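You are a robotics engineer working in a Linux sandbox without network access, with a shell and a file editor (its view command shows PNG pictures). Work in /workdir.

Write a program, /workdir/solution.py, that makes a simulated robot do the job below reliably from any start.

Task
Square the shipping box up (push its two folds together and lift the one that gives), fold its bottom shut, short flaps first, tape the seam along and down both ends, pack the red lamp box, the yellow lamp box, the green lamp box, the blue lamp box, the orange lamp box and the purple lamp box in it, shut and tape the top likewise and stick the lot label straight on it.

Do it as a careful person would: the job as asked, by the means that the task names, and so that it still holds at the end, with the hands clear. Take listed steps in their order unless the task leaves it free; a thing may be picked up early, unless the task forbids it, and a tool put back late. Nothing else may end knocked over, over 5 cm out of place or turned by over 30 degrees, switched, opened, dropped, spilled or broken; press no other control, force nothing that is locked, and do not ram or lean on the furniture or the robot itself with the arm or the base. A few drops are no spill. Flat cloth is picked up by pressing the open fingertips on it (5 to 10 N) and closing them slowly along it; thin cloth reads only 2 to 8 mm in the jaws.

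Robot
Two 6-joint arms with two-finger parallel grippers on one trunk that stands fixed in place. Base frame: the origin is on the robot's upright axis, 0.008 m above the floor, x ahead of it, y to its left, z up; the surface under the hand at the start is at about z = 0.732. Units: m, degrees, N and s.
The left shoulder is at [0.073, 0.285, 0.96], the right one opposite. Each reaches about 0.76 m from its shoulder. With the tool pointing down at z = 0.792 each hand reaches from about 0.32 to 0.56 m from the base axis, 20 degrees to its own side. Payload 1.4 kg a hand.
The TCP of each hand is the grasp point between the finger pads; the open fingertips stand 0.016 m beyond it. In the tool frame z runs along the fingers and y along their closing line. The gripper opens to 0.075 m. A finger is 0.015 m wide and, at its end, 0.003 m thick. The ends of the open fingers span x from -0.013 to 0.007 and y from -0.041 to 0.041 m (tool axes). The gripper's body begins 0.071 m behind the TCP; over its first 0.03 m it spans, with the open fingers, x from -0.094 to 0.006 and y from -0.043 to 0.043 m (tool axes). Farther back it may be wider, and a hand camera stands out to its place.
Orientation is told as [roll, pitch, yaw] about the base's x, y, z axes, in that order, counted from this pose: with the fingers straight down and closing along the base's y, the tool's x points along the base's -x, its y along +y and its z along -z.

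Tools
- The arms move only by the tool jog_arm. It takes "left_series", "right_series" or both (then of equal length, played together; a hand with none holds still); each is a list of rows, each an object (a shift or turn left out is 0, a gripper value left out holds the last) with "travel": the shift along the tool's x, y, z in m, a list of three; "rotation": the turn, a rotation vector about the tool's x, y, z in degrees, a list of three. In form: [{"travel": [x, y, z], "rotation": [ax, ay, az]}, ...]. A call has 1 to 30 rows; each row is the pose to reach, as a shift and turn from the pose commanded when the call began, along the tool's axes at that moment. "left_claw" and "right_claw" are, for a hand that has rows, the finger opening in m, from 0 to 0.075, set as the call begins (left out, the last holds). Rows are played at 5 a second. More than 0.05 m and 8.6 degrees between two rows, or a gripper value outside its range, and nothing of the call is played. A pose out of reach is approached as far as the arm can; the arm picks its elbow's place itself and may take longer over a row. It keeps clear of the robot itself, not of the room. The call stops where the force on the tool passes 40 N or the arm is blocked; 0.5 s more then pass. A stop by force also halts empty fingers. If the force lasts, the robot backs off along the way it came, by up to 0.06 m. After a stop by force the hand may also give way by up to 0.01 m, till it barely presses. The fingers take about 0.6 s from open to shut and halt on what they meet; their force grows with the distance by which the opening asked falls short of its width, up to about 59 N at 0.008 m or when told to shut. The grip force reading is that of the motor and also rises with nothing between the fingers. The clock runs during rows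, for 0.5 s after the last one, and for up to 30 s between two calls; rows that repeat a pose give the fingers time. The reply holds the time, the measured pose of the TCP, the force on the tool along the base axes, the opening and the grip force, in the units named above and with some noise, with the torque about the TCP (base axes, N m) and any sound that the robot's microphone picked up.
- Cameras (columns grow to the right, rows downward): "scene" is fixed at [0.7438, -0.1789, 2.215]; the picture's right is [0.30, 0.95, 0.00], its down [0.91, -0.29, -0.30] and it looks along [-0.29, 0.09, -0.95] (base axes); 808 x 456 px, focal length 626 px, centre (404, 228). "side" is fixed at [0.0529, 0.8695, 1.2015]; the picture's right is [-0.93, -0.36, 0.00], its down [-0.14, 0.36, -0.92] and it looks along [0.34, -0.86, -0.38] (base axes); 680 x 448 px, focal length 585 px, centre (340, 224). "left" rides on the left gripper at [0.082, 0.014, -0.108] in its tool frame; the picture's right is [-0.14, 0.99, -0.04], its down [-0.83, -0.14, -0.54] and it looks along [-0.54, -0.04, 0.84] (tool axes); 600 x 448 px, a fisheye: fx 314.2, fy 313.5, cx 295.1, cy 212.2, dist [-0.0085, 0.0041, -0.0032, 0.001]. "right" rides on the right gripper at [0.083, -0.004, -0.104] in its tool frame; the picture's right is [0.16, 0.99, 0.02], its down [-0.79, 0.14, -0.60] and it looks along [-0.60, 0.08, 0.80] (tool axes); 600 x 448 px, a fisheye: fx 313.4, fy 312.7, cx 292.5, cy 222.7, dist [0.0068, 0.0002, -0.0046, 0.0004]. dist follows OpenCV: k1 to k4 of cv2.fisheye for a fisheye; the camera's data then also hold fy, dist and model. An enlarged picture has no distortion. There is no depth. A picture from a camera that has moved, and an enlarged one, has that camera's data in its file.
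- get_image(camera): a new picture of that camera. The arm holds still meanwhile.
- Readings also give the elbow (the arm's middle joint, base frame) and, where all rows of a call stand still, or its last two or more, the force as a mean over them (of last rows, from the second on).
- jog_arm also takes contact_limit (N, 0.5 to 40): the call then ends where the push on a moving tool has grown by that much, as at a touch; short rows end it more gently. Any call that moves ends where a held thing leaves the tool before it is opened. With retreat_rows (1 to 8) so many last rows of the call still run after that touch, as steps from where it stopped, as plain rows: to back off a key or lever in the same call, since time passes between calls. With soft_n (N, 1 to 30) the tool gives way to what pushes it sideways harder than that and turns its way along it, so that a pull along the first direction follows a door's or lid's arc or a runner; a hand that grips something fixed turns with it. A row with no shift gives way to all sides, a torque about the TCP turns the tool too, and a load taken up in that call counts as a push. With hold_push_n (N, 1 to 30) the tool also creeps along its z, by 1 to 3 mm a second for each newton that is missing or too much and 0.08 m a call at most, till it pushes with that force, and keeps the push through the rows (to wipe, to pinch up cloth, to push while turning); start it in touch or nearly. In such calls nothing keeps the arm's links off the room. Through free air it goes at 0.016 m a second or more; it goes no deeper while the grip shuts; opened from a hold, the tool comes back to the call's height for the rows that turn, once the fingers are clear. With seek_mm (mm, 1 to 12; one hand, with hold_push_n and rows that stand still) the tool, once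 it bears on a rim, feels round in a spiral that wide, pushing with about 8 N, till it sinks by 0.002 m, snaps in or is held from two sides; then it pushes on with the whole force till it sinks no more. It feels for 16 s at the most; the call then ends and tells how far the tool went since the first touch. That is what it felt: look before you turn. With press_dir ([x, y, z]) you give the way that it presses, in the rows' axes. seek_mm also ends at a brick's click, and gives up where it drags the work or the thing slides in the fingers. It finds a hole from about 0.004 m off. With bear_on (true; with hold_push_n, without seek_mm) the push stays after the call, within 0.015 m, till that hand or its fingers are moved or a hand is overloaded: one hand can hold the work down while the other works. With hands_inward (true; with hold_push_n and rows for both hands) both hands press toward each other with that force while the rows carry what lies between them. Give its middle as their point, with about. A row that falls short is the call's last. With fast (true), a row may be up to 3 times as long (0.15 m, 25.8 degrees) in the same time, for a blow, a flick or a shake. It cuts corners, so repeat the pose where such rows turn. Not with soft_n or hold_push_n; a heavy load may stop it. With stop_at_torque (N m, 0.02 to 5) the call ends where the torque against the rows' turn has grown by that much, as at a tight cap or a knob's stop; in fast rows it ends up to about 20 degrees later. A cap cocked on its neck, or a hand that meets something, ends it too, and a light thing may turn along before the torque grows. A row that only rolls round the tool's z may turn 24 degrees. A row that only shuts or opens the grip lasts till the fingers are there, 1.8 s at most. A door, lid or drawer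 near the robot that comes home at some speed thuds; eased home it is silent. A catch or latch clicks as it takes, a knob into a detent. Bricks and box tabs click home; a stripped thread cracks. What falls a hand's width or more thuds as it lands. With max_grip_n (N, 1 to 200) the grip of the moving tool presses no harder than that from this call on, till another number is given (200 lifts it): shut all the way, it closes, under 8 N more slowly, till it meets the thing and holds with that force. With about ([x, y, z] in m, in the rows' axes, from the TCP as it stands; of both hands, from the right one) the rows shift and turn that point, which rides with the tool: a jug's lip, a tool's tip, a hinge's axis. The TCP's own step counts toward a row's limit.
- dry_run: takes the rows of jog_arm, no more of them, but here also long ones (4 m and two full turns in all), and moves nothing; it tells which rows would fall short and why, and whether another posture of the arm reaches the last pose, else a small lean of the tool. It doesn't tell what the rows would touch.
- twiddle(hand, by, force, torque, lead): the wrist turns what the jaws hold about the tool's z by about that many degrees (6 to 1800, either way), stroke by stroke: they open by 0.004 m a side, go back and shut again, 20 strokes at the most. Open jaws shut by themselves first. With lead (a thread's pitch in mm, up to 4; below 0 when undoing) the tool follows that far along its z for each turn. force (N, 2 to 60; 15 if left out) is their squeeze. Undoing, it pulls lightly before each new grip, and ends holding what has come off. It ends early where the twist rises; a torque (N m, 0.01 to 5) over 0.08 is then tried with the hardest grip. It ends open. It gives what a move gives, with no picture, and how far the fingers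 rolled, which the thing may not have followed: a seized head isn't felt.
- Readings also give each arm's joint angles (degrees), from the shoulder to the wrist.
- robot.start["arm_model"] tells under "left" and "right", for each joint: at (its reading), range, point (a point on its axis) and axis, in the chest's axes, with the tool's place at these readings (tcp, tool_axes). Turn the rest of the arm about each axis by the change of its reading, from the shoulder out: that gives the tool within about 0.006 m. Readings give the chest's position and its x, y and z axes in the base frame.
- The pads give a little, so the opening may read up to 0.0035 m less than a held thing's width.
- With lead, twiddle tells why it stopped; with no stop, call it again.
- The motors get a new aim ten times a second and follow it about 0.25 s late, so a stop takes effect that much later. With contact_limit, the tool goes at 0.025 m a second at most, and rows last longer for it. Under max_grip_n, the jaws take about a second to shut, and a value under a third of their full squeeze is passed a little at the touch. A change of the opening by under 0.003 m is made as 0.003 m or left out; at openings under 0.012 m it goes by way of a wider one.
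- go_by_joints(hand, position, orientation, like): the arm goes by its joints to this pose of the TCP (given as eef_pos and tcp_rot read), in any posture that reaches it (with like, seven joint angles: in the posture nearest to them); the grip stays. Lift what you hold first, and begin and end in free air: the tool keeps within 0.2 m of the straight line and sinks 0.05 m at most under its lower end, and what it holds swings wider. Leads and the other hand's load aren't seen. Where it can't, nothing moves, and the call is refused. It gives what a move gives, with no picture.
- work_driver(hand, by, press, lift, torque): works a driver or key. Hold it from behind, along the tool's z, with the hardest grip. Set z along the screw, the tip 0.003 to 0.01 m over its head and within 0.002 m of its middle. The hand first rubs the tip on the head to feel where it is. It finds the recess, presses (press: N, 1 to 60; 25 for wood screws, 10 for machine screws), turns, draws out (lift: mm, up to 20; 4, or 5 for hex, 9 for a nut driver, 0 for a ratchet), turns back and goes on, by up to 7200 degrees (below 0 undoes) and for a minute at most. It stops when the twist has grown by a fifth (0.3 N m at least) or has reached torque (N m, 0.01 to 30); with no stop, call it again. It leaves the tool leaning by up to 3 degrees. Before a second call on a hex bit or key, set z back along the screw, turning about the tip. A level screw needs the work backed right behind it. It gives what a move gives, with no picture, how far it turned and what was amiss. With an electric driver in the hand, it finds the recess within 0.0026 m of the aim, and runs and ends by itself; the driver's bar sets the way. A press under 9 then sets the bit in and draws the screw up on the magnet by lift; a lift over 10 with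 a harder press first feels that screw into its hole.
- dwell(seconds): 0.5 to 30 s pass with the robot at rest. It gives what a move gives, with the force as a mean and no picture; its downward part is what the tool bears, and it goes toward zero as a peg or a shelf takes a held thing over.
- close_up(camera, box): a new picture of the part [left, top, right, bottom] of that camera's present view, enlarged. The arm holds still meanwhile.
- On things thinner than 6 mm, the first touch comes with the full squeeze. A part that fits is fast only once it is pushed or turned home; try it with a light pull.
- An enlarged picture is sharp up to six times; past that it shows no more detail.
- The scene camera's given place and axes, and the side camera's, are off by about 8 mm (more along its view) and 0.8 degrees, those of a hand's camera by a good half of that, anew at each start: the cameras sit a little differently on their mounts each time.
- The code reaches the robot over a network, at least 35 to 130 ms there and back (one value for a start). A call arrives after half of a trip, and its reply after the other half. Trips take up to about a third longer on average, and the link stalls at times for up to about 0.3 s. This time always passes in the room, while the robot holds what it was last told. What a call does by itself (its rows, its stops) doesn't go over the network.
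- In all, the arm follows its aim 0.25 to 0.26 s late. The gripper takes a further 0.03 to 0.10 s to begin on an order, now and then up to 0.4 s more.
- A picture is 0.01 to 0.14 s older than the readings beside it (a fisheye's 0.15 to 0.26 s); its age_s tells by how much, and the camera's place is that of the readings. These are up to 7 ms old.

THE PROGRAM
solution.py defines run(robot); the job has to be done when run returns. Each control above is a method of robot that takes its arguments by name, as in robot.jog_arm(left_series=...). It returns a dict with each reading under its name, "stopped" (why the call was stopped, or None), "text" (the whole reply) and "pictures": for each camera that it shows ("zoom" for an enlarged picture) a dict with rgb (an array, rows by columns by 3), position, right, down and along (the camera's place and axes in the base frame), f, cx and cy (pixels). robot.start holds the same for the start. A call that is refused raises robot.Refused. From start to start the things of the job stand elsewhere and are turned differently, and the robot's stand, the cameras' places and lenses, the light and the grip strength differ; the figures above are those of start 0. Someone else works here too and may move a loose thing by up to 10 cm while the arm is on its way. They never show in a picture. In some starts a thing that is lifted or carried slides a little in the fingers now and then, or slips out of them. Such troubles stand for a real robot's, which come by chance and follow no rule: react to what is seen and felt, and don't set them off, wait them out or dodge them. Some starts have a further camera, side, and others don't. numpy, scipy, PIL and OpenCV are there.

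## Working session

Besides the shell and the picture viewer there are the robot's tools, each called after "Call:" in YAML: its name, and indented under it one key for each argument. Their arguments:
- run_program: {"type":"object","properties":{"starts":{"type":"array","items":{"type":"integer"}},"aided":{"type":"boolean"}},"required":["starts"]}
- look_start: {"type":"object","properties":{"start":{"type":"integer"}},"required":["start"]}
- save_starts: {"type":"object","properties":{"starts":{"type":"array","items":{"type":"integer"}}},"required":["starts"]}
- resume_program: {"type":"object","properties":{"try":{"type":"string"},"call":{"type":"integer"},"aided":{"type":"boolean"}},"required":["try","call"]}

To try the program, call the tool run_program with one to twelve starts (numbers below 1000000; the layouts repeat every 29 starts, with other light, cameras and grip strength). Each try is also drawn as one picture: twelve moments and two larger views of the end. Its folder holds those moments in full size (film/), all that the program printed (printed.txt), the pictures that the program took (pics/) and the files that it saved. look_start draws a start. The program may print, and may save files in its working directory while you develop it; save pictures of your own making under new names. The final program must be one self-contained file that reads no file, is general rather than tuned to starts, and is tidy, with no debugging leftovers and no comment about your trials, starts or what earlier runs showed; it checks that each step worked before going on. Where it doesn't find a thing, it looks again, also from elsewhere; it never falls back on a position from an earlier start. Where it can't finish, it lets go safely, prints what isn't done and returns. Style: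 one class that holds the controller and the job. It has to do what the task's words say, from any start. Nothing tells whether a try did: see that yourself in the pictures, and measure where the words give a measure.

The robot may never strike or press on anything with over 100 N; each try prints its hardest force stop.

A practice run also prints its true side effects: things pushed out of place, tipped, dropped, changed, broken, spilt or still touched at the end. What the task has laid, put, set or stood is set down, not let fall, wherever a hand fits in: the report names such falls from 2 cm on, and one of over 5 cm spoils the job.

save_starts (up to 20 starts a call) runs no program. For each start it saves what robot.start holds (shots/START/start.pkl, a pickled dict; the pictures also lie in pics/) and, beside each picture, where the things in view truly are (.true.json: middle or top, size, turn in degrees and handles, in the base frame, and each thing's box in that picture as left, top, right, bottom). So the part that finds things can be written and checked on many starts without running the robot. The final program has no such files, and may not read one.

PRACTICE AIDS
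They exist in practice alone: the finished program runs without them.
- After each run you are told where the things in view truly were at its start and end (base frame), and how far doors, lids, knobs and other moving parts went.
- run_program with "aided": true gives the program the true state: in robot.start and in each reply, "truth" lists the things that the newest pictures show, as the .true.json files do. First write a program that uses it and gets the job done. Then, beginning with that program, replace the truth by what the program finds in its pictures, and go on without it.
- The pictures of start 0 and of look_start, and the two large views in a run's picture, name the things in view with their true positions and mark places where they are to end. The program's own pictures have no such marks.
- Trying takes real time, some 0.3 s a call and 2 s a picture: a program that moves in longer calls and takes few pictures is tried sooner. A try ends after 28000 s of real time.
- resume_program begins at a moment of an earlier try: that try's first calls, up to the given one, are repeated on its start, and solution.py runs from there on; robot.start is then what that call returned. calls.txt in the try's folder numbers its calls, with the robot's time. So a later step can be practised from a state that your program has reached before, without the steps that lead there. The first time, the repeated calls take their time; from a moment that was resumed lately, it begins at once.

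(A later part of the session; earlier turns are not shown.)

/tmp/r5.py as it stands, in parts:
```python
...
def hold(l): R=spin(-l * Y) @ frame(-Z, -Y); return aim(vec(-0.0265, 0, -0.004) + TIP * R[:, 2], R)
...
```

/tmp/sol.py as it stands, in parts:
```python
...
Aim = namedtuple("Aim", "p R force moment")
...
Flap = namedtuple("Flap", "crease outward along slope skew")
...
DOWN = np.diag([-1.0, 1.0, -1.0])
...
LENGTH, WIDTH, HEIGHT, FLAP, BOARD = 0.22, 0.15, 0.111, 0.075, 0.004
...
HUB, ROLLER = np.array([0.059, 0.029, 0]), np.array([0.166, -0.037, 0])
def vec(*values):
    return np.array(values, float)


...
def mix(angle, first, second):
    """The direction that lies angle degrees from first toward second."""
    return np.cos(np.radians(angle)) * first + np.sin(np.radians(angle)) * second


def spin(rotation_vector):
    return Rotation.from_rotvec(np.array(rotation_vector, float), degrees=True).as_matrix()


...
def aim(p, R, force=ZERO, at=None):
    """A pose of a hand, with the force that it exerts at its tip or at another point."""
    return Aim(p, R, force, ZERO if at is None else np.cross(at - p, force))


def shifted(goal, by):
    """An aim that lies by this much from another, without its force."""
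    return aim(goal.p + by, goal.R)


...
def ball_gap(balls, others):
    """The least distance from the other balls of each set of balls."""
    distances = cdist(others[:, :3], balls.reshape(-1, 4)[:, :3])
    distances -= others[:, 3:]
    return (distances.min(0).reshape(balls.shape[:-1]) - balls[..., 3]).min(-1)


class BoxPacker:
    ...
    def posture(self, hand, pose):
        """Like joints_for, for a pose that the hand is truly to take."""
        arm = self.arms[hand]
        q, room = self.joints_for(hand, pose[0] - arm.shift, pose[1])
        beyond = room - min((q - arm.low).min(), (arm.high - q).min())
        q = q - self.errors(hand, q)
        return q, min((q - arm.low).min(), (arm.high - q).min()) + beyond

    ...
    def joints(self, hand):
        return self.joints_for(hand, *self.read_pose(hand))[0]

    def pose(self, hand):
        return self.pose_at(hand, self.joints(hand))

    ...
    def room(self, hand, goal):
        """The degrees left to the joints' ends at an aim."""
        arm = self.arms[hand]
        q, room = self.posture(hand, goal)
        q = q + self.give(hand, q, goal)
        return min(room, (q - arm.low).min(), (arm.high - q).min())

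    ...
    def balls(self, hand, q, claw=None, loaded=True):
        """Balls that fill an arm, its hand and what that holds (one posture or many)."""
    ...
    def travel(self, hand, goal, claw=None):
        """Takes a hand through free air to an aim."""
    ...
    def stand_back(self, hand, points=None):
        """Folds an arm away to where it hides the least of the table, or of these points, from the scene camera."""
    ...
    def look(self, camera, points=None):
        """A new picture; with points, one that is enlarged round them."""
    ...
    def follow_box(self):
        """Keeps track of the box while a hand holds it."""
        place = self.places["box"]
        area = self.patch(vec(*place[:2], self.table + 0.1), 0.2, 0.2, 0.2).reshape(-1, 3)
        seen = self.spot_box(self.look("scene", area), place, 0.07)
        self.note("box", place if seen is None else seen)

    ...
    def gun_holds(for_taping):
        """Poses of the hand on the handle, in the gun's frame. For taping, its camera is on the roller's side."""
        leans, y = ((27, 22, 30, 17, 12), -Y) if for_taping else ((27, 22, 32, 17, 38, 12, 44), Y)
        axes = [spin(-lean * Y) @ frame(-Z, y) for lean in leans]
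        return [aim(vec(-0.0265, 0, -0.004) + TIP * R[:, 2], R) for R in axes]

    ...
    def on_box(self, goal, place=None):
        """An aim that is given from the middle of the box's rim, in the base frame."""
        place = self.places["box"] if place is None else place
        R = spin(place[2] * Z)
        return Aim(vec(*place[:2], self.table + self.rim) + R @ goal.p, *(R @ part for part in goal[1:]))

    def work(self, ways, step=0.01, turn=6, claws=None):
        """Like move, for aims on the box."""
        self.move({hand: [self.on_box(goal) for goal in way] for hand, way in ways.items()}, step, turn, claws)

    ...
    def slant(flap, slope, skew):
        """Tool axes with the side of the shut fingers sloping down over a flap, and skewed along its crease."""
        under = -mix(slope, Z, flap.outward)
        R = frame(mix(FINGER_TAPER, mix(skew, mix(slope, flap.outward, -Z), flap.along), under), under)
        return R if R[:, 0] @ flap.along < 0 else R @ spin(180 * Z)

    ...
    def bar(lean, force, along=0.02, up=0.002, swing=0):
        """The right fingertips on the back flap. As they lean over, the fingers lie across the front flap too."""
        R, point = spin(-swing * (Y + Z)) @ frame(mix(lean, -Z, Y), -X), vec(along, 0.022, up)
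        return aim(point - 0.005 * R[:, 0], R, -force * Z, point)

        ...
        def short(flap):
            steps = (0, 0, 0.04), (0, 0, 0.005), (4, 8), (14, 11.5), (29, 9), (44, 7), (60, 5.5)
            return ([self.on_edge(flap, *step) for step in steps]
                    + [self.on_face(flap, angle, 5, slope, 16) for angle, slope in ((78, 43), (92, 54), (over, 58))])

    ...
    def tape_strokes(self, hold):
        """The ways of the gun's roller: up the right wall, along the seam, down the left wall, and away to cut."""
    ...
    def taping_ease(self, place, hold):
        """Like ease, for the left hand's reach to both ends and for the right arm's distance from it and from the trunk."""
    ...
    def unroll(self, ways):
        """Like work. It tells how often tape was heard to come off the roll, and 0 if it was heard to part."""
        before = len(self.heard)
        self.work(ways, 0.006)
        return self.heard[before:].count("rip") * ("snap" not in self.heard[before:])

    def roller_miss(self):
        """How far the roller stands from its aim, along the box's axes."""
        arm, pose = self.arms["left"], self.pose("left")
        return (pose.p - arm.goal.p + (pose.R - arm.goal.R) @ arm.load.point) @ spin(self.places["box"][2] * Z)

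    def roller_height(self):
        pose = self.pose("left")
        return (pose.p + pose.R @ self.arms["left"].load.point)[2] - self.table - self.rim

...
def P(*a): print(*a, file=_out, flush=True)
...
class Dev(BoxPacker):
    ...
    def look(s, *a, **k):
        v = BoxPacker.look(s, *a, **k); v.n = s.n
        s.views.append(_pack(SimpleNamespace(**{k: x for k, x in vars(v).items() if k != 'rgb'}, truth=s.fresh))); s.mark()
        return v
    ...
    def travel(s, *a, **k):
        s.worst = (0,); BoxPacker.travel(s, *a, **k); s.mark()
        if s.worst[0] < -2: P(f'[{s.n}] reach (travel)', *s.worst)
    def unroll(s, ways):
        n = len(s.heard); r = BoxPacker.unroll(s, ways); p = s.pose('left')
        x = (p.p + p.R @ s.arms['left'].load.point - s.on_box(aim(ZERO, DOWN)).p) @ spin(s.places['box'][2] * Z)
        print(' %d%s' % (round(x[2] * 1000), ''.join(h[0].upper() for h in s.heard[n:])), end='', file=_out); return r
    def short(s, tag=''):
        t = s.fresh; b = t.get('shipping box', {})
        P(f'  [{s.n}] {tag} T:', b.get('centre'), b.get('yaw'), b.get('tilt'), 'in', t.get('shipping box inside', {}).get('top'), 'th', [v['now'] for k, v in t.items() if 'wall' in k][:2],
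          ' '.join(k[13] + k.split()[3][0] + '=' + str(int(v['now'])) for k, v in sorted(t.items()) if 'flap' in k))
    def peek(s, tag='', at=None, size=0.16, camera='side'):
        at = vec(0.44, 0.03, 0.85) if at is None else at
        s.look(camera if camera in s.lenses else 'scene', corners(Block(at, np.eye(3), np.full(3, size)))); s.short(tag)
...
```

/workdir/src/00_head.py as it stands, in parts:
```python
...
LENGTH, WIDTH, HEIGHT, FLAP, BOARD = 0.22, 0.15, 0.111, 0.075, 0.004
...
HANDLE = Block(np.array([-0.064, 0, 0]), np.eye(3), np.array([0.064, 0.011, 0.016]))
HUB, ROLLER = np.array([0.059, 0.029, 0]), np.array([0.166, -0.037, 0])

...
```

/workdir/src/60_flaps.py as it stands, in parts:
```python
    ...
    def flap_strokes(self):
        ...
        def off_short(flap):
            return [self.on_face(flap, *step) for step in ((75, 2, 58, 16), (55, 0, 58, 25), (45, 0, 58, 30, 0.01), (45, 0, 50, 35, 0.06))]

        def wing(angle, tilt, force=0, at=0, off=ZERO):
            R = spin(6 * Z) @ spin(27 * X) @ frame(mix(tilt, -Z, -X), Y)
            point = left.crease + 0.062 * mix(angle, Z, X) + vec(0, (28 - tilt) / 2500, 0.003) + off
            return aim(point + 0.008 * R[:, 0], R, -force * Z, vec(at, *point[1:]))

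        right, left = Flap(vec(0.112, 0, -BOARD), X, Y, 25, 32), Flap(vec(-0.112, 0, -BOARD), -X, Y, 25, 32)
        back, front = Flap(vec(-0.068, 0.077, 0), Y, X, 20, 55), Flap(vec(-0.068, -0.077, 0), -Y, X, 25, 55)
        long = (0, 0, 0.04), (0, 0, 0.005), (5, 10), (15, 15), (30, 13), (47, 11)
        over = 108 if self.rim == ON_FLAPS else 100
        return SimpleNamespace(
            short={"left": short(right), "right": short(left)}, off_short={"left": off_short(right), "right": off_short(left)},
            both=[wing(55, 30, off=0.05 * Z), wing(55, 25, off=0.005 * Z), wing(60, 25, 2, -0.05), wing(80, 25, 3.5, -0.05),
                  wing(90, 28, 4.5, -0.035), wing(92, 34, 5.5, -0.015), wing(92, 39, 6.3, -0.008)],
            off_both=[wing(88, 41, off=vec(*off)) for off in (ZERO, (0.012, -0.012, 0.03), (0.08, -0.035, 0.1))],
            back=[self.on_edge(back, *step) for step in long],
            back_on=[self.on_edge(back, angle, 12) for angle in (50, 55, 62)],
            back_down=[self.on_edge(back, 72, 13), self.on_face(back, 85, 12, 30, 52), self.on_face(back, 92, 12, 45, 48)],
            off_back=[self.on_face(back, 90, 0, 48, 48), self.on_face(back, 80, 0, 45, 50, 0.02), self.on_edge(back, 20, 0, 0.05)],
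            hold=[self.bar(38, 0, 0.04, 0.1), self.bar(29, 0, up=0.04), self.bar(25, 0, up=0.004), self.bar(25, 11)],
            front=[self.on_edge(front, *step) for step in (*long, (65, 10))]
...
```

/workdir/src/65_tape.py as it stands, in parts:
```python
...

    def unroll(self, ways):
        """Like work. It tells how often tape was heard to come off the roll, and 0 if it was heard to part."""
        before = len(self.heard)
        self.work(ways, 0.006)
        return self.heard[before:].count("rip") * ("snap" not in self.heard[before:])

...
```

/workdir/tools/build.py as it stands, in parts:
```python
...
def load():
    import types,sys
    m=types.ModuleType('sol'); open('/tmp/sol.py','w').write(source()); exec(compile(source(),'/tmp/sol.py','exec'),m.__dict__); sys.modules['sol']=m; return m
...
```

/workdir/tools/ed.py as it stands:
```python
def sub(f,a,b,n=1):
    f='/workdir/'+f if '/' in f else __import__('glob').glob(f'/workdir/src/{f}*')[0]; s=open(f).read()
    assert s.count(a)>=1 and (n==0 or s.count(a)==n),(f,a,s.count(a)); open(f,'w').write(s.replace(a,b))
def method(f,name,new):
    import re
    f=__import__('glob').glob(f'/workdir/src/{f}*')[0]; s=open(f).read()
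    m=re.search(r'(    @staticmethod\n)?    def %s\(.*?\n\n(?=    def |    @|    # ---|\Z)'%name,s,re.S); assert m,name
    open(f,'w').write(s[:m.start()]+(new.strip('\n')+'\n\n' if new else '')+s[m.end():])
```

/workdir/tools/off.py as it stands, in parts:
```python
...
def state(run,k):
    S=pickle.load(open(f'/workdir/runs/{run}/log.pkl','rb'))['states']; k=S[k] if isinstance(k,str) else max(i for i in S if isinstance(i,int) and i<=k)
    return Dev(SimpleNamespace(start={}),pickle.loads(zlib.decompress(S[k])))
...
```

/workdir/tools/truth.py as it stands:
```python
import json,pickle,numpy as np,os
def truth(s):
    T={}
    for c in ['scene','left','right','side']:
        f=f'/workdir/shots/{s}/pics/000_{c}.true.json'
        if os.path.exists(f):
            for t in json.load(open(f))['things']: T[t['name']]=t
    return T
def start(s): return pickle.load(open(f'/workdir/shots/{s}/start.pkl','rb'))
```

```bash
cd /workdir; for r in 124_start178 122_start139; do sed -n '/ s4$/,/ s5$/p' runs/$r/out.txt | grep -v "T:" | cut -c1-60 | paste - - - | cut -c1-200; done; sed -n '/ s5$/,/ s6$/p' runs/124_start177/out.txt | cut -c1-150
```

```text
== [158] t=351.1 s4	   done: stand it on its head cpu 15	   box [  0.43    0.049 -75.548  87.266   0.141   0.961   2.
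   box [  0.43    0.054 -76.289  87.831   0.19   55.893   2.	   miss left [ 7. -0.  5.]	   box [  0.428   0.061 -75.595  86.628   0.     55.92    2.
   box [  0.431   0.054 -75.351  88.339   0.     55.914   2.	   miss right [-6. -5.  6.]	[169] reach -14.8 right [44. 64. 14. 82. 83. 37.]
   box [  0.436   0.047 -76.185  88.935   0.     56.      1.	   box [  0.442   0.025 -72.957  87.687  -0.     90.      1.	   miss right [-2. -2.  0.]
   AGAIN: the short flaps don't stay down	   box [  0.444   0.012 -74.276  87.623   0.     56.      1.	   box [  0.444   0.009 -73.935  87.549   0.     90.      2.
   miss right [-1. -1. -1.]	   box [  0.444   0.008 -73.744  85.369   0.     90.     40.	   miss left [-1. -0.  3.]
   box [  0.435   0.003 -70.034  88.673  -0.     89.938  89.	   miss left [-6. 14.  7.]	   box [  0.442  -0.    -71.262  88.386   0.     90.     90.
[189] reach (travel) -20.7 left [ 20.  35.  20. 107.  30.   	   box [  0.442  -0.001 -72.13   88.445  90.     90.     90.	   miss left [ -4. -14.   4.]
	== [193] t=441.8 s5	
== [150] t=334.6 s4	   done: stand it on its head cpu 14	   box [  0.43    0.063 -72.458  87.328  -0.109   2.761   1.
   box [  0.428   0.066 -72.106  88.039  -1.059  55.574   1.	   miss left [ 3. -0.  2.]	   box [  0.428   0.067 -71.849  87.71    0.     55.741   1.
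   box [  0.43    0.061 -71.965  87.433  -0.518  55.597   0.	   miss right [-7. -4.  4.]	[161] reach -15.1 right [45. 63. 14. 80. 83. 32.]
   box [  0.435   0.054 -72.645  87.533  -0.276  55.989  -0.	   box [  0.441   0.036 -69.498  87.248  -0.313  90.     -0.	   miss right [-3. -3.  2.]
   box [  0.442   0.036 -69.495  87.567  -0.146  90.     39.	   miss left [-3. -1. -0.]	   box [  0.442   0.023 -64.462  89.222  -0.33   89.961  89.
   miss left [-5.  5. -1.]	   box [  0.443   0.025 -64.15   89.44   -0.535  89.957  89.	   box [  0.444   0.025 -64.185  89.659  90.     89.912  89.
   miss left [ -5. -16.   2.]		== [180] t=414.1 s5
== [164] t=364.9 s5
   done: fold its bottom shut cpu 2
   box [  0.432   0.057 -73.824  87.465  89.921  90.     89.976  89.706] 1.01
   taping ease 0.6777909113465455 -0.8910065241883678
   gun ease 1.0
   box [  0.435   0.058 -73.773  87.374  90.     90.     89.953  89.634] 1.01
   seat [ 0.0003  0.0002 -0.0001  0.0107 -0.8499  0.04  ] 0.91
   roll [-1.8 -3.7  0.3] 0.81 up 0
   press [-3.  4.  5.] [ 7. -3. -7.] 1
 -40 -47R -50 -49 -41R -32 -24 -16R -5[195] reach -12.9 left [ 50.  50.  14.  77. 142.  49.]
 10[196] reach -12.7 left [ 50.  49.  14.  77. 142.  50.]
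 9[197] reach -12.6 left [ 50.  49.  14.  77. 142.  50.]
 10[198] reach -11.1 left [ 49.  47.  16.  77. 141.  49.]
[199] !! heard: snap
[199] reach -2.9 left [ 48.  41.  24.  71. 139.  50.]
   box [  0.439   0.058 -73.947  87.955  90.     90.     90.     89.749] 1.0
   AGAIN: the tape doesn't stick on the right end
   seat [ 0.0004  0.0003 -0.0002 -0.0097 -1.1168 -0.2948] 0.91
   roll [-1.6 -3.6  0.3] 0.8 up 0
[204] reach -2.5 left [ 51.  50.  24.  65. 141.  52.]
   press [-3.  1.  3.] [ 9. -4. -7.] 6
 -41 -49R -50 -50 -41R -33 -23 -15R -4[217] reach -13.5 left [ 49.  50.  14.  77. 141.  49.]
 11[218] reach -13.1 left [ 50.  49.  14.  77. 141.  49.]
 10[219] reach -13.1 left [ 50.  49.  14.  77. 141.  49.]
 9[220] reach -12.9 left [ 48.  48.  14.  77. 140.  49.]
[221] !! heard: snap
[221] reach -6.7 left [ 48.  43.  20.  73. 139.  50.]
   box [  0.443   0.059 -73.999  88.139  90.     90.     89.933  89.764] 1.0
   AGAIN: the tape doesn't stick on the right end
   seat [ 0.0003  0.0002 -0.0002 -0.0061 -0.9018 -0.2628] 0.93
   roll [-1.7 -4.   0.2] 0.8 up 0
[226] reach -3.3 left [ 50.  50.  23.  64. 141.  52.]
   press [-4.  3.  3.] [12. -4. -6.] 11
 -40 -48R -49 -47 -41R -31 -24 -15R 0R[238] reach -2.4 left [ 48.  43.  24.  68. 139.  50.]
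[239] reach -13.5 left [ 49.  50.  14.  76. 141.  48.]
 10[240] reach -13.5 left [ 49.  50.  14.  76. 141.  48.]
 11[241] reach -13.3 left [ 49.  50.  14.  76. 141.  48.]
 10[242] reach -12.9 left [ 48.  48.  14.  76. 140.  48.]
[243] !! heard: snap
[243] reach -7.5 left [ 47.  44.  19.  73. 138.  49.]
   box [  0.448   0.061 -73.987  87.812  90.     90.     90.     89.581] 1.0
   AGAIN: the tape doesn't stick on the right end
   seat [ 0.0003  0.0003 -0.0003 -0.0069 -0.5518 -0.2577] 0.9
   roll [-1.8 -3.7  0.3] 0.81 up 0
[248] reach -3.4 left [ 50.  50.  23.  64. 141.  51.]
   press [-4.  3.  5.] [15. -4. -6.] 16
 -42 -50R -51 -50 -41R -32 -23R -16 -8[260] reach -2.1 left [ 47.  43.  25.  67. 138.  50.]
[261] reach -13.3 left [ 48.  50.  14.  75. 141.  47.]
 10R 7RRRRRR   box [  0.445   0.063 -73.96   87.367  90.     90.     90.     89.9  ] 0.92
   seat [ 0.     -0.0001 -0.0004  0.0156 -0.184   0.2304] 0.95
   roll [ 1.7 -3.3  0.1] 0.93 up 0.8
   press [4. 2. 8.] [-2. -6. -3.] 28
 -14[275] !! stopped in row 2 (right hand): the held thing left the tool; the commanded pose is now the measured one
 -19R -25 -32 -41 -50R -58[288] !! heard: snap
[294] reach (travel) -61.0 left [ -2.  52.  14. 131. 115. -62.]
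   seat [ 0.0003  0.     -0.0005  0.0097  0.0291  0.489 ] 0.9

== [300] t=594.3 s6
```

```bash
cd /workdir; cat > /tmp/c44.py <<'E'
import sys,glob; sys.path.insert(0,'/workdir/tools')
from off import *
for d in sorted(glob.glob('/workdir/runs/12[34]_*')):
    run=d.split('/')[-1]; S=pickle.load(open(d+'/log.pkl','rb'))['states']; prev=0; o=[]
    for k in sorted(k for k in S if isinstance(k,int) and k>150):
        st=pickle.loads(zlib.decompress(S[k])); g=st['arms']['left'][1]['goal'][1]; n=st['heard'].count('rip')
        if abs(g[2][2]+10)<.01 and st['arms']['left'][1]['load']:
            b=Dev(SimpleNamespace(start={}),st); R=spin(b.places['box'][2]*Z); p=b.pose('left'); G=R.T@p.R@b.arms['left'].load.hold.R.T
            gap=ball_gap(b.balls('left',b.joints('left')),b.balls('right',b.joints('right')))
            o.append(f"{run[4:]} {k} rip {n-prev} h {1000*b.roller_height():.0f} miss {(1000*b.roller_miss()).round()} F {(b.reply['left_ft_force']@R).round()} Fr {b.reply['right_ft_force'][2]:.0f} lean {np.degrees(np.arcsin(G[2,0])):.0f} roll {np.degrees(np.arcsin(G[2,2])):.0f} gap {1000*gap:.0f}")
        prev=n
    print('\n'.join(o if '177' not in run else o[::3]+o[-1:]))
E
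./py /tmp/c44.py
```

```text
start116 200 rip 1 h 16 miss [ 8. -1.  3.] F [-6. -1.  3.] Fr 18 lean -79 roll -0 gap 34
start116 201 rip 0 h 17 miss [ 8. -0.  4.] F [-1. -1.  4.] Fr 2 lean -79 roll -0 gap 83
start116 447 rip 1 h 13 miss [ 2. -1. -0.] F [8. 1. 8.] Fr 17 lean -80 roll -0 gap 28
start116 448 rip 0 h 13 miss [ 2. -1. -0.] F [1. 1. 6.] Fr 0 lean -80 roll -0 gap 73

start134 222 rip 1 h 12 miss [ 7. -3. -1.] F [ 3. -1.  8.] Fr 18 lean -79 roll 0 gap 25
start134 223 rip 0 h 12 miss [ 7. -2. -1.] F [ 2. -1.  7.] Fr 1 lean -79 roll 0 gap 82
start134 445 rip 1 h 13 miss [ 7. -1.  0.] F [3. 0. 9.] Fr 18 lean -79 roll 0 gap 33
start134 446 rip 0 h 13 miss [ 7. -1.  0.] F [ 2. -1.  6.] Fr 2 lean -79 roll 0 gap 78
start146 193 rip 1 h 15 miss [7. 1. 2.] F [5. 1. 7.] Fr 18 lean -78 roll -1 gap 32
start146 194 rip 0 h 14 miss [7. 1. 1.] F [ 0. -0.  7.] Fr 1 lean -78 roll -1 gap 85
start146 449 rip 1 h 12 miss [ 4. -4. -1.] F [2. 0. 7.] Fr 19 lean -80 roll 0 gap 30
start146 450 rip 0 h 11 miss [ 4. -4. -2.] F [1. 0. 8.] Fr 1 lean -80 roll 0 gap 74
start147 224 rip 1 h 9 miss [ 4. -2. -4.] F [ 2. -1.  6.] Fr 17 lean -80 roll 0 gap 30
start147 225 rip 0 h 9 miss [ 4. -2. -4.] F [-0.  0.  6.] Fr 2 lean -80 roll 0 gap 83
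start147 472 rip 1 h 14 miss [ 4. -1.  1.] F [6. 0. 8.] Fr 17 lean -79 roll 0 gap 30
start147 473 rip 0 h 13 miss [ 4. -1.  0.] F [2. 0. 7.] Fr -3 lean -80 roll 0 gap 73
start154 199 rip 1 h 12 miss [ 5. -0. -1.] F [ 3. -0.  6.] Fr 18 lean -79 roll -0 gap 33
start154 200 rip 0 h 12 miss [ 5. -0. -1.] F [0. 0. 8.] Fr 2 lean -79 roll -0 gap 86
start154 431 rip 1 h 13 miss [ 6. -2.  0.] F [ 2. -1.  8.] Fr 18 lean -79 roll -0 gap 31
start154 432 rip 0 h 13 miss [ 6. -2.  0.] F [-2. -1.  5.] Fr 1 lean -79 roll -0 gap 77
start161 249 rip 1 h 10 miss [ 6. -3. -3.] F [-5. -0.  0.] Fr 18 lean -80 roll 0 gap 31
start161 250 rip 0 h 10 miss [ 5. -2. -3.] F [-1. -0.  5.] Fr -1 lean -80 roll 0 gap 86
start161 484 rip 1 h 8 miss [ 2. -4. -5.] F [6. 0. 8.] Fr 18 lean -80 roll 0 gap 29
start161 485 rip 0 h 8 miss [ 2. -4. -5.] F [ 2. -1.  5.] Fr -0 lean -80 roll 0 gap 74
start164 195 rip 1 h 11 miss [ 3. -2. -2.] F [ 7. -1.  7.] Fr 19 lean -80 roll 0 gap 29
start164 196 rip 0 h 11 miss [ 4. -2. -2.] F [ 3. -0.  7.] Fr 0 lean -80 roll 0 gap 83
start164 427 rip 0 h 10 miss [ 2. -3. -3.] F [5. 1. 9.] Fr 18 lean -80 roll 0 gap 28
start164 428 rip 1 h 10 miss [-0. -4. -3.] F [ 3. -1.  7.] Fr 18 lean -80 roll 1 gap 25
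start164 429 rip 0 h 10 miss [-0. -4. -3.] F [ 1. -1.  5.] Fr 1 lean -80 roll 1 gap 74
start166 229 rip 1 h 9 miss [ 2. -2. -4.] F [ 3. -1.  8.] Fr 18 lean -80 roll 0 gap 27
start166 230 rip 0 h 9 miss [ 2. -2. -4.] F [ 2. -0.  8.] Fr 3 lean -80 roll 0 gap 84
start166 469 rip 1 h 8 miss [-3. -6. -5.] F [ 2. -2.  8.] Fr 19 lean -81 roll 1 gap 24
start166 470 rip 0 h 8 miss [-3. -5. -5.] F [1. 0. 6.] Fr -1 lean -81 roll 1 gap 71

start170 244 rip 1 h 10 miss [ 3. -1. -3.] F [ 3. -1.  6.] Fr 17 lean -80 roll -0 gap 29
start170 245 rip 0 h 10 miss [ 3. -1. -3.] F [1. 0. 5.] Fr 2 lean -80 roll -0 gap 75
start170 480 rip 2 h 11 miss [ 4. -3. -2.] F [ 3. -0.  7.] Fr 18 lean -80 roll 0 gap 29
start170 481 rip 0 h 11 miss [ 4. -3. -2.] F [ 2. -1.  6.] Fr 2 lean -80 roll 0 gap 72
start172 251 rip 1 h 11 miss [ 5. -3. -2.] F [ 3. -1.  9.] Fr 17 lean -80 roll 0 gap 24
start172 252 rip 0 h 11 miss [ 5. -3. -2.] F [ 1. -2.  6.] Fr 1 lean -80 roll 0 gap 74
start172 470 rip 1 h 9 miss [-1. -6. -4.] F [ 2. -0.  7.] Fr 18 lean -81 roll 1 gap 26
start172 471 rip 0 h 9 miss [-0. -6. -4.] F [ 1. -1.  6.] Fr -3 lean -81 roll 1 gap 65
start126 223 rip 0 h 9 miss [ 1. -3. -4.] F [ 1. -1.  7.] Fr 17 lean -80 roll -0 gap 28
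start126 224 rip 0 h 9 miss [ 5. -1. -4.] F [ 1. -1.  6.] Fr 18 lean -80 roll -0 gap 31
start126 225 rip 0 h 9 miss [ 4. -0. -4.] F [ 1. -1.  6.] Fr 18 lean -80 roll -0 gap 30
start126 245 rip 1 h 9 miss [ 4. -1. -4.] F [3. 0. 6.] Fr 18 lean -80 roll 0 gap 26
start126 246 rip 0 h 9 miss [ 4. -0. -4.] F [-1. -1.  5.] Fr 0 lean -80 roll 0 gap 77
start169 195 rip 1 h 12 miss [ 6. -1. -1.] F [ 2. -2.  7.] Fr 18 lean -79 roll -0 gap 33
start169 196 rip 0 h 12 miss [ 7. -1. -1.] F [ 1. -1.  6.] Fr -1 lean -79 roll -0 gap 82
start169 438 rip 1 h 12 miss [ 3. -3. -1.] F [7. 1. 9.] Fr 18 lean -80 roll 0 gap 29
start169 439 rip 0 h 11 miss [ 2. -2. -2.] F [2. 0. 6.] Fr -3 lean -80 roll 0 gap 72
start173 209 rip 1 h 10 miss [ 6. -4. -3.] F [ 3. -0.  6.] Fr 18 lean -80 roll 0 gap 32
start173 210 rip 0 h 10 miss [ 6. -4. -3.] F [ 2. -1.  6.] Fr -0 lean -80 roll 0 gap 79
start174 194 rip 1 h 13 miss [7. 0. 0.] F [ 2. -1.  8.] Fr 18 lean -79 roll -0 gap 32
start174 195 rip 0 h 13 miss [7. 0. 0.] F [ 1. -0.  6.] Fr 1 lean -79 roll -0 gap 89
start174 455 rip 1 h 13 miss [ 2. -3. -0.] F [ 6. -0.  9.] Fr 19 lean -80 roll 0 gap 28
start174 456 rip 0 h 12 miss [ 1. -3. -1.] F [ 2. -0.  6.] Fr 1 lean -80 roll 0 gap 76
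start175 192 rip 1 h 12 miss [ 7. -3. -1.] F [6. 1. 8.] Fr 18 lean -79 roll -0 gap 32
start175 193 rip 0 h 12 miss [ 7. -2. -1.] F [ 2. -1.  7.] Fr 2 lean -79 roll 0 gap 86
start175 446 rip 1 h 12 miss [ 2. -2. -1.] F [ 2. -0.  7.] Fr 19 lean -80 roll -0 gap 26
start175 447 rip 0 h 12 miss [ 2. -2. -1.] F [ 1. -0.  6.] Fr 1 lean -80 roll -0 gap 80
start176 202 rip 1 h 12 miss [ 7.  0. -1.] F [ 4. -0.  7.] Fr 18 lean -79 roll -0 gap 31
start176 203 rip 0 h 12 miss [ 7. -0. -1.] F [ 1. -1.  6.] Fr -1 lean -79 roll -0 gap 88
start176 455 rip 1 h 13 miss [ 4. -1.  0.] F [ 2. -1.  8.] Fr 18 lean -79 roll -0 gap 30
start176 456 rip 0 h 13 miss [ 4. -1.  0.] F [-1. -1.  5.] Fr 2 lean -79 roll -0 gap 72
start177 195 rip 0 h 10 miss [ 5.  2. -3.] F [4. 2. 8.] Fr 18 lean -80 roll -0 gap 30
start177 217 rip 0 h 11 miss [ 5.  3. -2.] F [6. 2. 7.] Fr 17 lean -80 roll -0 gap 25
start177 239 rip 0 h 10 miss [ 5.  0. -3.] F [-5. -2.  2.] Fr 19 lean -80 roll -0 gap 18
start177 261 rip 1 h 10 miss [ 4.  3. -3.] F [2. 1. 8.] Fr 17 lean -80 roll -0 gap 13
start177 262 rip 0 h 10 miss [ 4.  3. -3.] F [0. 1. 6.] Fr 0 lean -80 roll -0 gap 87
start178 224 rip 1 h 13 miss [4. 0. 0.] F [2. 2. 6.] Fr 19 lean -79 roll -1 gap 24
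start178 225 rip 0 h 14 miss [ 4. -0.  1.] F [ 1. -0.  7.] Fr 2 lean -79 roll -1 gap 76
start178 483 rip 1 h 16 miss [5. 1. 3.] F [6. 1. 8.] Fr 20 lean -79 roll -0 gap 30
start178 484 rip 0 h 15 miss [5. 1. 2.] F [ 2. -1.  7.] Fr -1 lean -79 roll -0 gap 84

start180 207 rip 0 h 9 miss [ 2. -3. -4.] F [ 5. -0.  8.] Fr 17 lean -80 roll 0 gap 29
start180 208 rip 0 h 9 miss [ 0. -3. -4.] F [7. 0. 8.] Fr 18 lean -81 roll 0 gap 27
start180 209 rip 0 h 9 miss [ 1. -2. -4.] F [ 2. -1.  7.] Fr 17 lean -80 roll 0 gap 28
start180 229 rip 0 h 9 miss [ 2. -2. -4.] F [2. 0. 8.] Fr 16 lean -80 roll 0 gap 24
start180 230 rip 1 h 8 miss [ 1. -1. -5.] F [ 3. -0.  7.] Fr 18 lean -81 roll 0 gap 22
start180 231 rip 0 h 8 miss [ 1. -1. -5.] F [1. 0. 6.] Fr -1 lean -80 roll 0 gap 92
start180 488 rip 1 h 11 miss [ 1. -3. -2.] F [-3. -2.  5.] Fr 18 lean -80 roll 0 gap 25
start180 489 rip 0 h 11 miss [ 1. -3. -2.] F [-1.  1.  4.] Fr -1 lean -80 roll 0 gap 77
start181 207 rip 1 h 11 miss [ 4. -2. -2.] F [2. 0. 7.] Fr 17 lean -80 roll 0 gap 27
start181 208 rip 0 h 11 miss [ 4. -2. -2.] F [2. 0. 6.] Fr 2 lean -80 roll 0 gap 85
start181 454 rip 1 h 12 miss [ 3. -2. -1.] F [ 3. -1.  8.] Fr 18 lean -80 roll 0 gap 29
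start181 455 rip 0 h 12 miss [ 3. -2. -1.] F [ 1. -0.  4.] Fr -3 lean -80 roll 0 gap 76
start182 192 rip 1 h 13 miss [ 6. -3. -0.] F [ 3. -1.  8.] Fr 17 lean -79 roll 0 gap 31
start182 193 rip 0 h 13 miss [ 7. -3. -0.] F [ 2. -0.  7.] Fr -1 lean -79 roll 0 gap 78
start182 439 rip 1 h 12 miss [ 8. -0. -1.] F [6. 1. 7.] Fr 18 lean -79 roll -0 gap 33
start182 440 rip 0 h 12 miss [ 8. -0. -1.] F [ 2. -1.  6.] Fr 2 lean -79 roll -0 gap 78
```

```bash
cd /workdir; cat tools/dev.py; cat > dev/d61.py <<'E'
def main(s):
    st=s.tape_strokes(aim(ROLLER - s.arms['left'].load.hold.R @ s.arms['left'].load.point, s.arms['left'].load.hold.R))
    g=st.press[-1]
    def go(du=0,da=0,f=1):
        r=s.unroll({'left':[Aim(g.p+vec(du,da,0),g.R,f*g.force,f*g.moment)]*2}); P('',du,da,f,(1000*s.roller_miss()).round(),np.round(s.reply['left_ft_force'])); return r
    s.peek('a',s.on_box(aim(vec(.09,0,0),DOWN)).p,.07)
    for f in (1.2,1.4,1.6):
        if go(.003,0,f) or go(.012,0,f) or go(0,0,f): break
    else:
        for du in (-.005,-.01,-.015,-.02,-.025):
            if go(du): break
    s.peek('b',s.on_box(aim(vec(.09,0,0),DOWN)).p,.07)
E
cd tools; ../py dev.py d61 124_start177 195
```

```text
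"""dev.py script [runprefix call|tag]: builds solution.py = src + harness + dev/script.py"""
import sys,glob,pickle,base64,os; sys.path[:0]=['/workdir/tools']; import build
def text(script,state=None):
    return build.source()+open('/workdir/tools/harness.py').read()+f'STATE={state and base64.b64encode(state)!r}\n'+(open('/workdir/tools/logs.py').read() if os.path.exists('/workdir/tools/logs.py') else '')+open(f'/workdir/dev/{script}.py').read()
def getstate(run,key):
    d=glob.glob(f'/workdir/runs/{run}')+glob.glob(f'/workdir/runs/{run}*'); S=pickle.load(open(d[0]+'/log.pkl','rb'))['states']; n=int(key) if str(key).isdigit() else S[key]
    return d[0],n,S[n]
if __name__=='__main__':
    st=None
    if len(sys.argv)>2: d,n,st=getstate(*sys.argv[2:4]); print(d,n)
    open('/workdir/solution.py','w').write(text(sys.argv[1],st))
/workdir/runs/124_start177 195
```

Call:
resume_program:
  try: "124_start177"
  call: 195
  aided: true

```text
start 177: the program ran to its end; ended at 427 s after 14 calls; force stops 0; side effects: small carton back bottom is still touched; sc gun is still touched; picture: runs/125_start177/film.png
truly, at the start (base frame, m): shipping box middle [0.472, 0.069, 0.735], turned -88.0 degrees; red lamp box middle [0.316, -0.224, 0.777], turned 42.0 degrees; shipping box inside top [0.423, 0.068, 0.811], turned -88.0 degrees; yellow lamp box middle [0.383, -0.257, 0.777], turned -160.0 degrees; green lamp box middle [0.384, -0.418, 0.777], turned -133.0 degrees; blue lamp box middle [0.371, -0.509, 0.777], turned 38.0 degrees; orange lamp box middle [0.493, -0.281, 0.777], turned 177.0 degrees; purple lamp box middle [0.378, -0.332, 0.777], turned -2.0 degrees; lot label middle [0.499, 0.501, 0.808], turned -67.0 degrees; shipping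 box back bottom flap middle [0.383, -0.083, 0.744], turned to 0.0 degrees (shut 90.0, open 0.0); shipping box front bottom flap middle [0.379, 0.066, 0.735], turned to 0.0 degrees (shut 90.0, open 0.0); shipping box left bottom flap middle [0.382, 0.102, 0.741], turned to 0.0 degrees (shut 90.0, open 0.0); shipping box back wall middle [0.477, -0.081, 0.744], turned to 178.0 degrees (shut 90.0, open 0.0); shipping box left wall middle [0.471, 0.104, 0.741], turned to 2.0 degrees (shut 90.0, open 0.0); shipping box back top flap middle [0.57, -0.078, 0.744], turned to 0.0 degrees (shut 90.0, open 0.0); shipping box front top flap middle [0.566, 0.072, 0.735], turned to 0.0 degrees (shut 90.0, open 0.0)
truly, at the end (base frame, m): shipping box middle [0.366, 0.041, 0.864], turned -74.0 degrees; red lamp box middle [0.316, -0.224, 0.777], turned 42.0 degrees; shipping box inside top [0.44, 0.062, 0.914], turned -74.0 degrees; yellow lamp box middle [0.383, -0.257, 0.777], turned -160.0 degrees; green lamp box middle [0.384, -0.418, 0.777], turned -133.0 degrees; blue lamp box middle [0.371, -0.509, 0.777], turned 38.0 degrees; orange lamp box middle [0.493, -0.281, 0.777], turned 177.0 degrees; purple lamp box middle [0.378, -0.332, 0.777], turned -2.0 degrees; lot label middle [0.499, 0.501, 0.808], turned -67.0 degrees; shipping box back bottom flap middle [0.479, 0.067, 0.92], turned to 90.3 degrees (shut 90.0, open 0.0); shipping box front bottom flap middle [0.403, 0.052, 0.92], turned to 90.3 degrees (shut 90.0, open 0.0); shipping box right bottom flap middle [0.463, -0.011, 0.916], turned to 90.0 degrees (shut 90.0, open 0.0); blue tape gun middle [0.47, -0.044, 1.082], turned -76.0 degrees; shipping box left bottom flap middle [0.419, 0.13, 0.916], turned to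 90.0 degrees (shut 90.0, open 0.0); shipping box back wall middle [0.516, 0.077, 0.864], turned to 92.6 degrees (shut 90.0, open 0.0); shipping box right wall middle [0.472, -0.048, 0.864], turned to 87.4 degrees (shut 90.0, open 0.0)
truly, parts that move: shipping box back bottom flap turns from 90 (shut) to 0 (open) degrees: 0 at the start, -4.4 to 90.4 on the way, 90.3 at the end; shipping box front bottom flap turns from 90 (shut) to 0 (open) degrees: 0 at the start, -2.4 to 90.3 on the way, 90.3 at the end; shipping box left bottom flap turns from 90 (shut) to 0 (open) degrees: 0 at the start, 0 to 107.5 on the way, 90 at the end; shipping box back wall turns from 90 (shut) to 0 (open) degrees: 178 at the start, 45 to 178 on the way, 92.6 at the end; shipping box left wall turns from 90 (shut) to 0 (open) degrees: 2 at the start, 2 to 135 on the way, 87.4 at the end; shipping box back top flap turns from 90 (shut) to 0 (open) degrees: 0 at the start, -2.3 to 5.6 on the way, 5.6 at the end; shipping box front top flap turns from 90 (shut) to 0 (open) degrees: 0 at the start, -1.2 to 4.2 on the way, -1.2 at the end; shipping box left top flap turns from 90 (shut) to 0 (open) degrees: 0 at the start, 0 to 0.6 on the way, 0.6 at the end
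```

```bash
cd /workdir; r=$(ls -t runs | head -1); cat runs/$r/out.txt; ls runs/$r/pics | tail -3
```

```text
  [196] a T: [0.366, 0.041, 0.864] -74.0 90 in [0.44, 0.062, 0.914] th [92.6, 87.4] bb=90 fb=90 lb=90
 11 0.003 0 1.2 [ 1. -0. -2.] [ 3. -5. 10.]
[198] reach -12.1 left [ 49.  49.  14.  77. 142.  49.]
 12 0.012 0 1.2 [-9. -3. -1.] [-1.  2.  5.]
 10 0 0 1.2 [ 5.  2. -3.] [ 4. -6. 10.]
 10 0.003 0 1.4 [ 1.  0. -3.] [1. 0. 8.]
[201] reach -12.1 left [ 49.  49.  14.  77. 142.  49.]
 12 0.012 0 1.4 [-10.  -3.  -1.] [ 0. -2. 10.]
 9 0 0 1.4 [ 5.  1. -4.] [ 1. -2. 10.]
 10 0.003 0 1.6 [-0. -1. -3.] [ 0.  0. 10.]
[204] reach -12.1 left [ 49.  49.  14.  77. 142.  49.]
 11 0.012 0 1.6 [-10.  -4.  -2.] [-2.  3.  9.]
 8 0 0 1.6 [ 3.  1. -5.] [ 2. -1. 11.]
 9 -0.005 0 1 [ 9.  2. -4.] [ 0. -1.  5.]
 9 -0.01 0 1 [11.  1. -4.] [ 2. -2.  5.]
 9R -0.015 0 1 [13.  0. -4.] [ 0. -2.  5.]
  [209] b T: [0.366, 0.041, 0.864] -74.0 90 in [0.44, 0.062, 0.914] th [92.6, 87.4] bb=90 fb=90 lb=90

== [209] t=426.8 end
229_zoom.png
243_zoom.json
243_zoom.png
```

```bash
cd /workdir; cat > dev/d62.py <<'E'
def main(s):
    s.stand_back('left'); s.follow_box(); s.short('0')
    R=spin(s.places['box'][2]*Z); p0=s.pose('right').p
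    g=s.bar(80,14)
    s.work({'right':[g]})
    for f in (3,5,7,9,11,13,15,17):
        s.work({'right':[aim(g.p,g.R,g.force-f*X,vec(.02,.022,.002))]*2})
        d=(s.pose('right').p-p0)@R; P(f,(1000*d).round(),(s.reply['right_ft_force']@R).round())
        s.look('scene'); s.short()
        if d[0]<-.035: break
    s.follow_box()
E
cd tools; ../py dev.py d62 124_start179 s5
```

```text
/workdir/runs/124_start179 163
```

Call:
resume_program:
  try: "124_start179"
  call: 163
  aided: true

```text
start 179: the program ran to its end; ended at 364 s after 10 calls; force stops 0; side effects: small carton back bottom is still touched; small carton front bottom is still touched; picture: runs/126_start179/film.png
truly, at the start (base frame, m): shipping box middle [0.518, -0.016, 0.752], turned -78.0 degrees; red lamp box middle [0.575, -0.354, 0.792], turned 81.0 degrees; shipping box inside top [0.47, -0.026, 0.828], turned -78.0 degrees; yellow lamp box middle [0.492, -0.336, 0.792], turned -145.0 degrees; green lamp box middle [0.386, -0.485, 0.792], turned -48.0 degrees; blue lamp box middle [0.397, -0.329, 0.792], turned -104.0 degrees; orange lamp box middle [0.488, -0.498, 0.792], turned -113.0 degrees; purple lamp box middle [0.401, -0.566, 0.792], turned -125.0 degrees; lot label middle [0.497, 0.397, 0.825], turned -123.0 degrees; shipping box left bottom flap middle [0.423, 0.0, 0.758], turned to 0.0 degrees (shut 90.0, open 0.0); shipping box front bottom flap middle [0.426, -0.035, 0.752], turned to 0.0 degrees (shut 90.0, open 0.0); shipping box left wall middle [0.511, 0.019, 0.758], turned to 2.0 degrees (shut 90.0, open 0.0); shipping box back bottom flap middle [0.457, -0.182, 0.761], turned to 0.0 degrees (shut 90.0, open 0.0); shipping box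 right bottom flap middle [0.468, -0.215, 0.754], turned to -0.0 degrees (shut 90.0, open 0.0); shipping box back wall middle [0.549, -0.162, 0.761], turned to 178.0 degrees (shut 90.0, open 0.0); shipping box left top flap middle [0.599, 0.037, 0.758], turned to 0.0 degrees (shut 90.0, open 0.0)
truly, at the end (base frame, m): shipping box middle [0.388, 0.007, 0.881], turned -63.0 degrees; red lamp box middle [0.575, -0.354, 0.792], turned 81.0 degrees; shipping box inside top [0.457, 0.041, 0.931], turned -63.0 degrees; yellow lamp box middle [0.492, -0.336, 0.792], turned -145.0 degrees; green lamp box middle [0.386, -0.485, 0.792], turned -48.0 degrees; blue lamp box middle [0.397, -0.329, 0.792], turned -104.0 degrees; orange lamp box middle [0.488, -0.498, 0.792], turned -113.0 degrees; purple lamp box middle [0.401, -0.566, 0.792], turned -125.0 degrees; lot label middle [0.497, 0.397, 0.825], turned -123.0 degrees; shipping box back bottom flap middle [0.493, 0.055, 0.937], turned to 90.3 degrees (shut 90.0, open 0.0); shipping box front bottom flap middle [0.422, 0.024, 0.938], turned to 87.8 degrees (shut 90.0, open 0.0); shipping box left bottom flap middle [0.423, 0.104, 0.933], turned to 90.0 degrees (shut 90.0, open 0.0); shipping box right bottom flap middle [0.492, -0.026, 0.933], turned to 90.0 degrees (shut 90.0, open 0.0); shipping box back wall middle [0.527, 0.072, 0.881], turned to 92.0 degrees (shut 90.0, open 0.0); shipping box left wall middle [0.407, 0.139, 0.881], turned to 88.0 degrees (shut 90.0, open 0.0); shipping box right wall middle [0.508, -0.06, 0.881], turned to 88.0 degrees (shut 90.0, open 0.0)
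truly, parts that move: shipping box left bottom flap turns from 90 (shut) to 0 (open) degrees: 0 at the start, 0 to 112.1 on the way, 90 at the end; shipping box front bottom flap turns from 90 (shut) to 0 (open) degrees: 0 at the start, -2.6 to 90.3 on the way, 87.8 at the end; shipping box left wall turns from 90 (shut) to 0 (open) degrees: 2 at the start, 2 to 135 on the way, 88 at the end; shipping box back bottom flap turns from 90 (shut) to 0 (open) degrees: 0 at the start, -6 to 90.3 on the way, 90.3 at the end; shipping box right bottom flap turns from 90 (shut) to 0 (open) degrees: -0 at the start, -0 to 107 on the way, 90 at the end; shipping box back wall turns from 90 (shut) to 0 (open) degrees: 178 at the start, 45 to 178 on the way, 92 at the end; shipping box left top flap turns from 90 (shut) to 0 (open) degrees: 0 at the start, 0 to 0.1 on the way, 0.1 at the end; shipping box front top flap turns from 90 (shut) to 0 (open) degrees: 0 at the start, 0 to 1.9 on the way, 1.5 at the end
```

```bash
cd /workdir; r=$(ls -t runs | head -1); cat runs/$r/out.txt
```

```text
   box [  0.46    0.04  -63.364  88.308  90.023  90.     89.739  89.434] 1.02
  [165] 0 T: [0.388, 0.007, 0.881] -63.0 90 in [0.457, 0.042, 0.931] th [92.0, 88.0] bb=90 fb=87 lb=90 rb=90
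3 [-16.   3.   4.] [ 1. -0. 12.]
  [168]  T: [0.388, 0.007, 0.881] -63.0 90 in [0.457, 0.041, 0.931] th [92.0, 88.0] bb=90 fb=87 lb=90 rb=90
5 [-32.   1.   4.] [ 1.  0. 13.]
  [170]  T: [0.388, 0.007, 0.881] -63.0 90 in [0.457, 0.041, 0.931] th [92.0, 88.0] bb=90 fb=87 lb=90 rb=90
7 [-41.  -0.   5.] [ 2. -0. 12.]
  [172]  T: [0.388, 0.007, 0.881] -63.0 90 in [0.457, 0.041, 0.931] th [92.0, 88.0] bb=90 fb=87 lb=90 rb=90
   box [  0.46    0.04  -63.212  88.157  90.025  90.     89.692  89.42 ] 1.0

== [173] t=363.9 end
```

```bash
cd /workdir; cat > /tmp/c45.py <<'E'
import sys,glob; sys.path.insert(0,'/workdir/tools')
from off import *
for run in '122_start129 122_start139 123_start146 124_start178 124_start179 124_start180'.split():
    b=state(run,'s5'); b.arms['left'].claw=0
    right=Flap(vec(0.112, 0, -BOARD), X, Y, 25, 32); o=[]
    for slope in (50,60,70,80):
        for skew in (10,30):
          for across in (0,-.03):
            g=b.on_box(aim(vec(.114,across,0)+.025*mix(slope,X,-Z)+.012*X,b.slant(right,slope,skew)))
            g2=shifted(g,.04*Z); q=b.posture('left',g)[0]
            o.append(f"{slope}/{skew}:{b.room('left',g):.0f},{b.room('left',g2):.0f},{1000*ball_gap(b.balls('left',q),b.balls('right',b.arms['right'].commanded)):.0f}")
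    print(run,*o)
E
./py /tmp/c45.py
```

```text
122_start129 50/10:33,23,40 50/10:39,29,35 50/30:36,36,57 50/30:32,32,46 60/10:-6,-19,54 60/10:11,-15,50 60/30:22,6,65 60/30:25,11,51 70/10:-31,-38,31 70/10:-26,-34,38 70/30:-20,-28,56 70/30:-18,-26,48 80/10:-49,-56,8 80/10:-45,-52,18 80/30:-39,-46,27 80/30:-37,-44,26
122_start139 50/10:-4,-19,40 50/10:14,-13,37 50/30:27,14,56 50/30:32,21,37 60/10:-30,-38,20 60/10:-24,-32,30 60/30:-16,-24,56 60/30:-12,-21,43 70/10:-49,-56,-0 70/10:-43,-51,14 70/30:-35,-43,28 70/30:-31,-39,19 80/10:-66,-75,-15 80/10:-61,-71,-5 80/30:-53,-60,-2 80/30:-50,-57,-0
123_start146 50/10:19,0,41 50/10:27,15,37 50/30:36,27,56 50/30:36,31,39 60/10:-22,-29,36 60/10:-16,-24,44 60/30:8,-16,64 60/30:15,-13,46 70/10:-40,-48,14 70/10:-35,-43,25 70/30:-27,-35,42 70/30:-24,-32,32 80/10:-58,-66,-5 80/10:-54,-62,2 80/30:-46,-53,14 80/30:-43,-50,11
124_start178 50/10:-22,-30,21 50/10:-15,-22,32 50/30:17,-5,48 50/30:25,12,28 60/10:-40,-47,4 60/10:-33,-41,12 60/30:-22,-29,38 60/30:-17,-25,26 70/10:-58,-65,-9 70/10:-51,-59,-7 70/30:-40,-47,14 70/30:-35,-43,3 80/10:-75,-85,-25 80/10:-69,-79,-19 80/30:-57,-65,-15 80/30:-53,-60,-10
124_start179 50/10:18,-7,41 50/10:27,13,38 50/30:36,26,57 50/30:34,30,40 60/10:-22,-30,35 60/10:-16,-25,44 60/30:7,-17,65 60/30:14,-14,46 70/10:-40,-48,14 70/10:-35,-43,26 70/30:-27,-35,43 70/30:-24,-32,32 80/10:-58,-66,-4 80/10:-53,-61,2 80/30:-45,-53,15 80/30:-42,-50,12
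124_start180 50/10:17,-4,42 50/10:28,16,37 50/30:39,30,51 50/30:37,36,29 60/10:-22,-29,37 60/10:-15,-23,43 60/30:14,-13,56 60/30:22,6,36 70/10:-40,-47,17 70/10:-34,-41,20 70/30:-24,-31,43 70/30:-19,-27,29 80/10:-57,-64,1 80/10:-52,-59,0 80/30:-41,-49,17 80/30:-38,-45,7
```

```bash
cd /workdir; cat > /tmp/e3.py <<'E'
import sys; sys.path.insert(0,'/workdir/tools')
from ed import *
sub('00','''HUB, ROLLER =''','''RIGHT_FLAP, LEFT_FLAP = (Flap(np.array([0.112 * side, 0, -BOARD]), side * X, Y, 25, 32) for side in (1, -1))
BACK_FLAP, FRONT_FLAP = Flap(np.array([-0.068, 0.077, 0]), Y, X, 20, 55), Flap(np.array([-0.068, -0.077, 0]), -Y, X, 25, 55)
HUB, ROLLER =''')
s=open('/workdir/src/00_head.py').read()
L=s.split('\n'); i=[k for k,l in enumerate(L) if l.startswith('RIGHT_FLAP')][0]; two=L[i:i+2]; del L[i:i+2]; j=[k for k,l in enumerate(L) if l.startswith('FOLDS')][0]; L[j:j]=two; open('/workdir/src/00_head.py','w').write('\n'.join(L))
sub('60','''        right, left = Flap(vec(0.112, 0, -BOARD), X, Y, 25, 32), Flap(vec(-0.112, 0, -BOARD), -X, Y, 25, 32)
        back, front = Flap(vec(-0.068, 0.077, 0), Y, X, 20, 55), Flap(vec(-0.068, -0.077, 0), -Y, X, 25, 55)
''','')
sub('60','left.crease','LEFT_FLAP.crease')
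sub('60','''            short={"left": short(right), "right": short(left)}, off_short={"left": off_short(right), "right": off_short(left)},
''','''            short={"left": short(RIGHT_FLAP), "right": short(LEFT_FLAP)},
            off_short={"left": off_short(RIGHT_FLAP), "right": off_short(LEFT_FLAP)},
''')
sub('60','(back, ','(BACK_FLAP, ',0); sub('60','(front, ','(FRONT_FLAP, ',0)
sub('65','''    def unroll(self''','''    def draw_box(self, by):
        """Hooks the left fingers over the box's right end and draws it along its seam, while the right hand keeps it shut."""
        def hook(along, up, force):
            edge = vec(LENGTH / 2 + BOARD + along, 0, up)
            tip = edge + 0.03 * mix(50, X, -Z) + 0.003 * mix(50, Z, X)
            return aim(tip, self.slant(RIGHT_FLAP, 50, 30), -force * mix(55, Z, X), edge)

        self.travel("left", self.on_box(hook(0, 0.04, 0)), 0)
        self.work({"left": [hook(0.004, 0, 0), hook(0, 0, 5)], "right": [self.bar(80, 12)] * 2})
        self.work({"left": [hook(0, 0, 10), hook(-by, 0, 12), hook(-by, 0, 0)],
                   "right": [self.bar(80, 12), self.bar(80, 12, 0.02 - by), self.bar(80, 17, 0.02 - by)]}, 0.003)
        self.peek("drawn")
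        self.work({"left": [hook(0.01 - by, 0.05, 0)]})
        self.stand_back("left")
        self.follow_box()

    def unroll(self''')
E
./py /tmp/e3.py; cat > dev/d62.py <<'E'
def main(s):
    s.stand_back('left'); s.follow_box(); s.short('0')
    for by in (.03,.02):
        s.draw_box(by); s.short(); P((1000*(s.pose('right').p-s.on_box(s.bar(80,17)).p)).round(), max(s.taping_ease(s.places['box'],h) for h in s.gun_holds(True)))
E
cd tools; ../py dev.py d62 124_start179 s5
```

```text
/workdir/runs/124_start179 163
```

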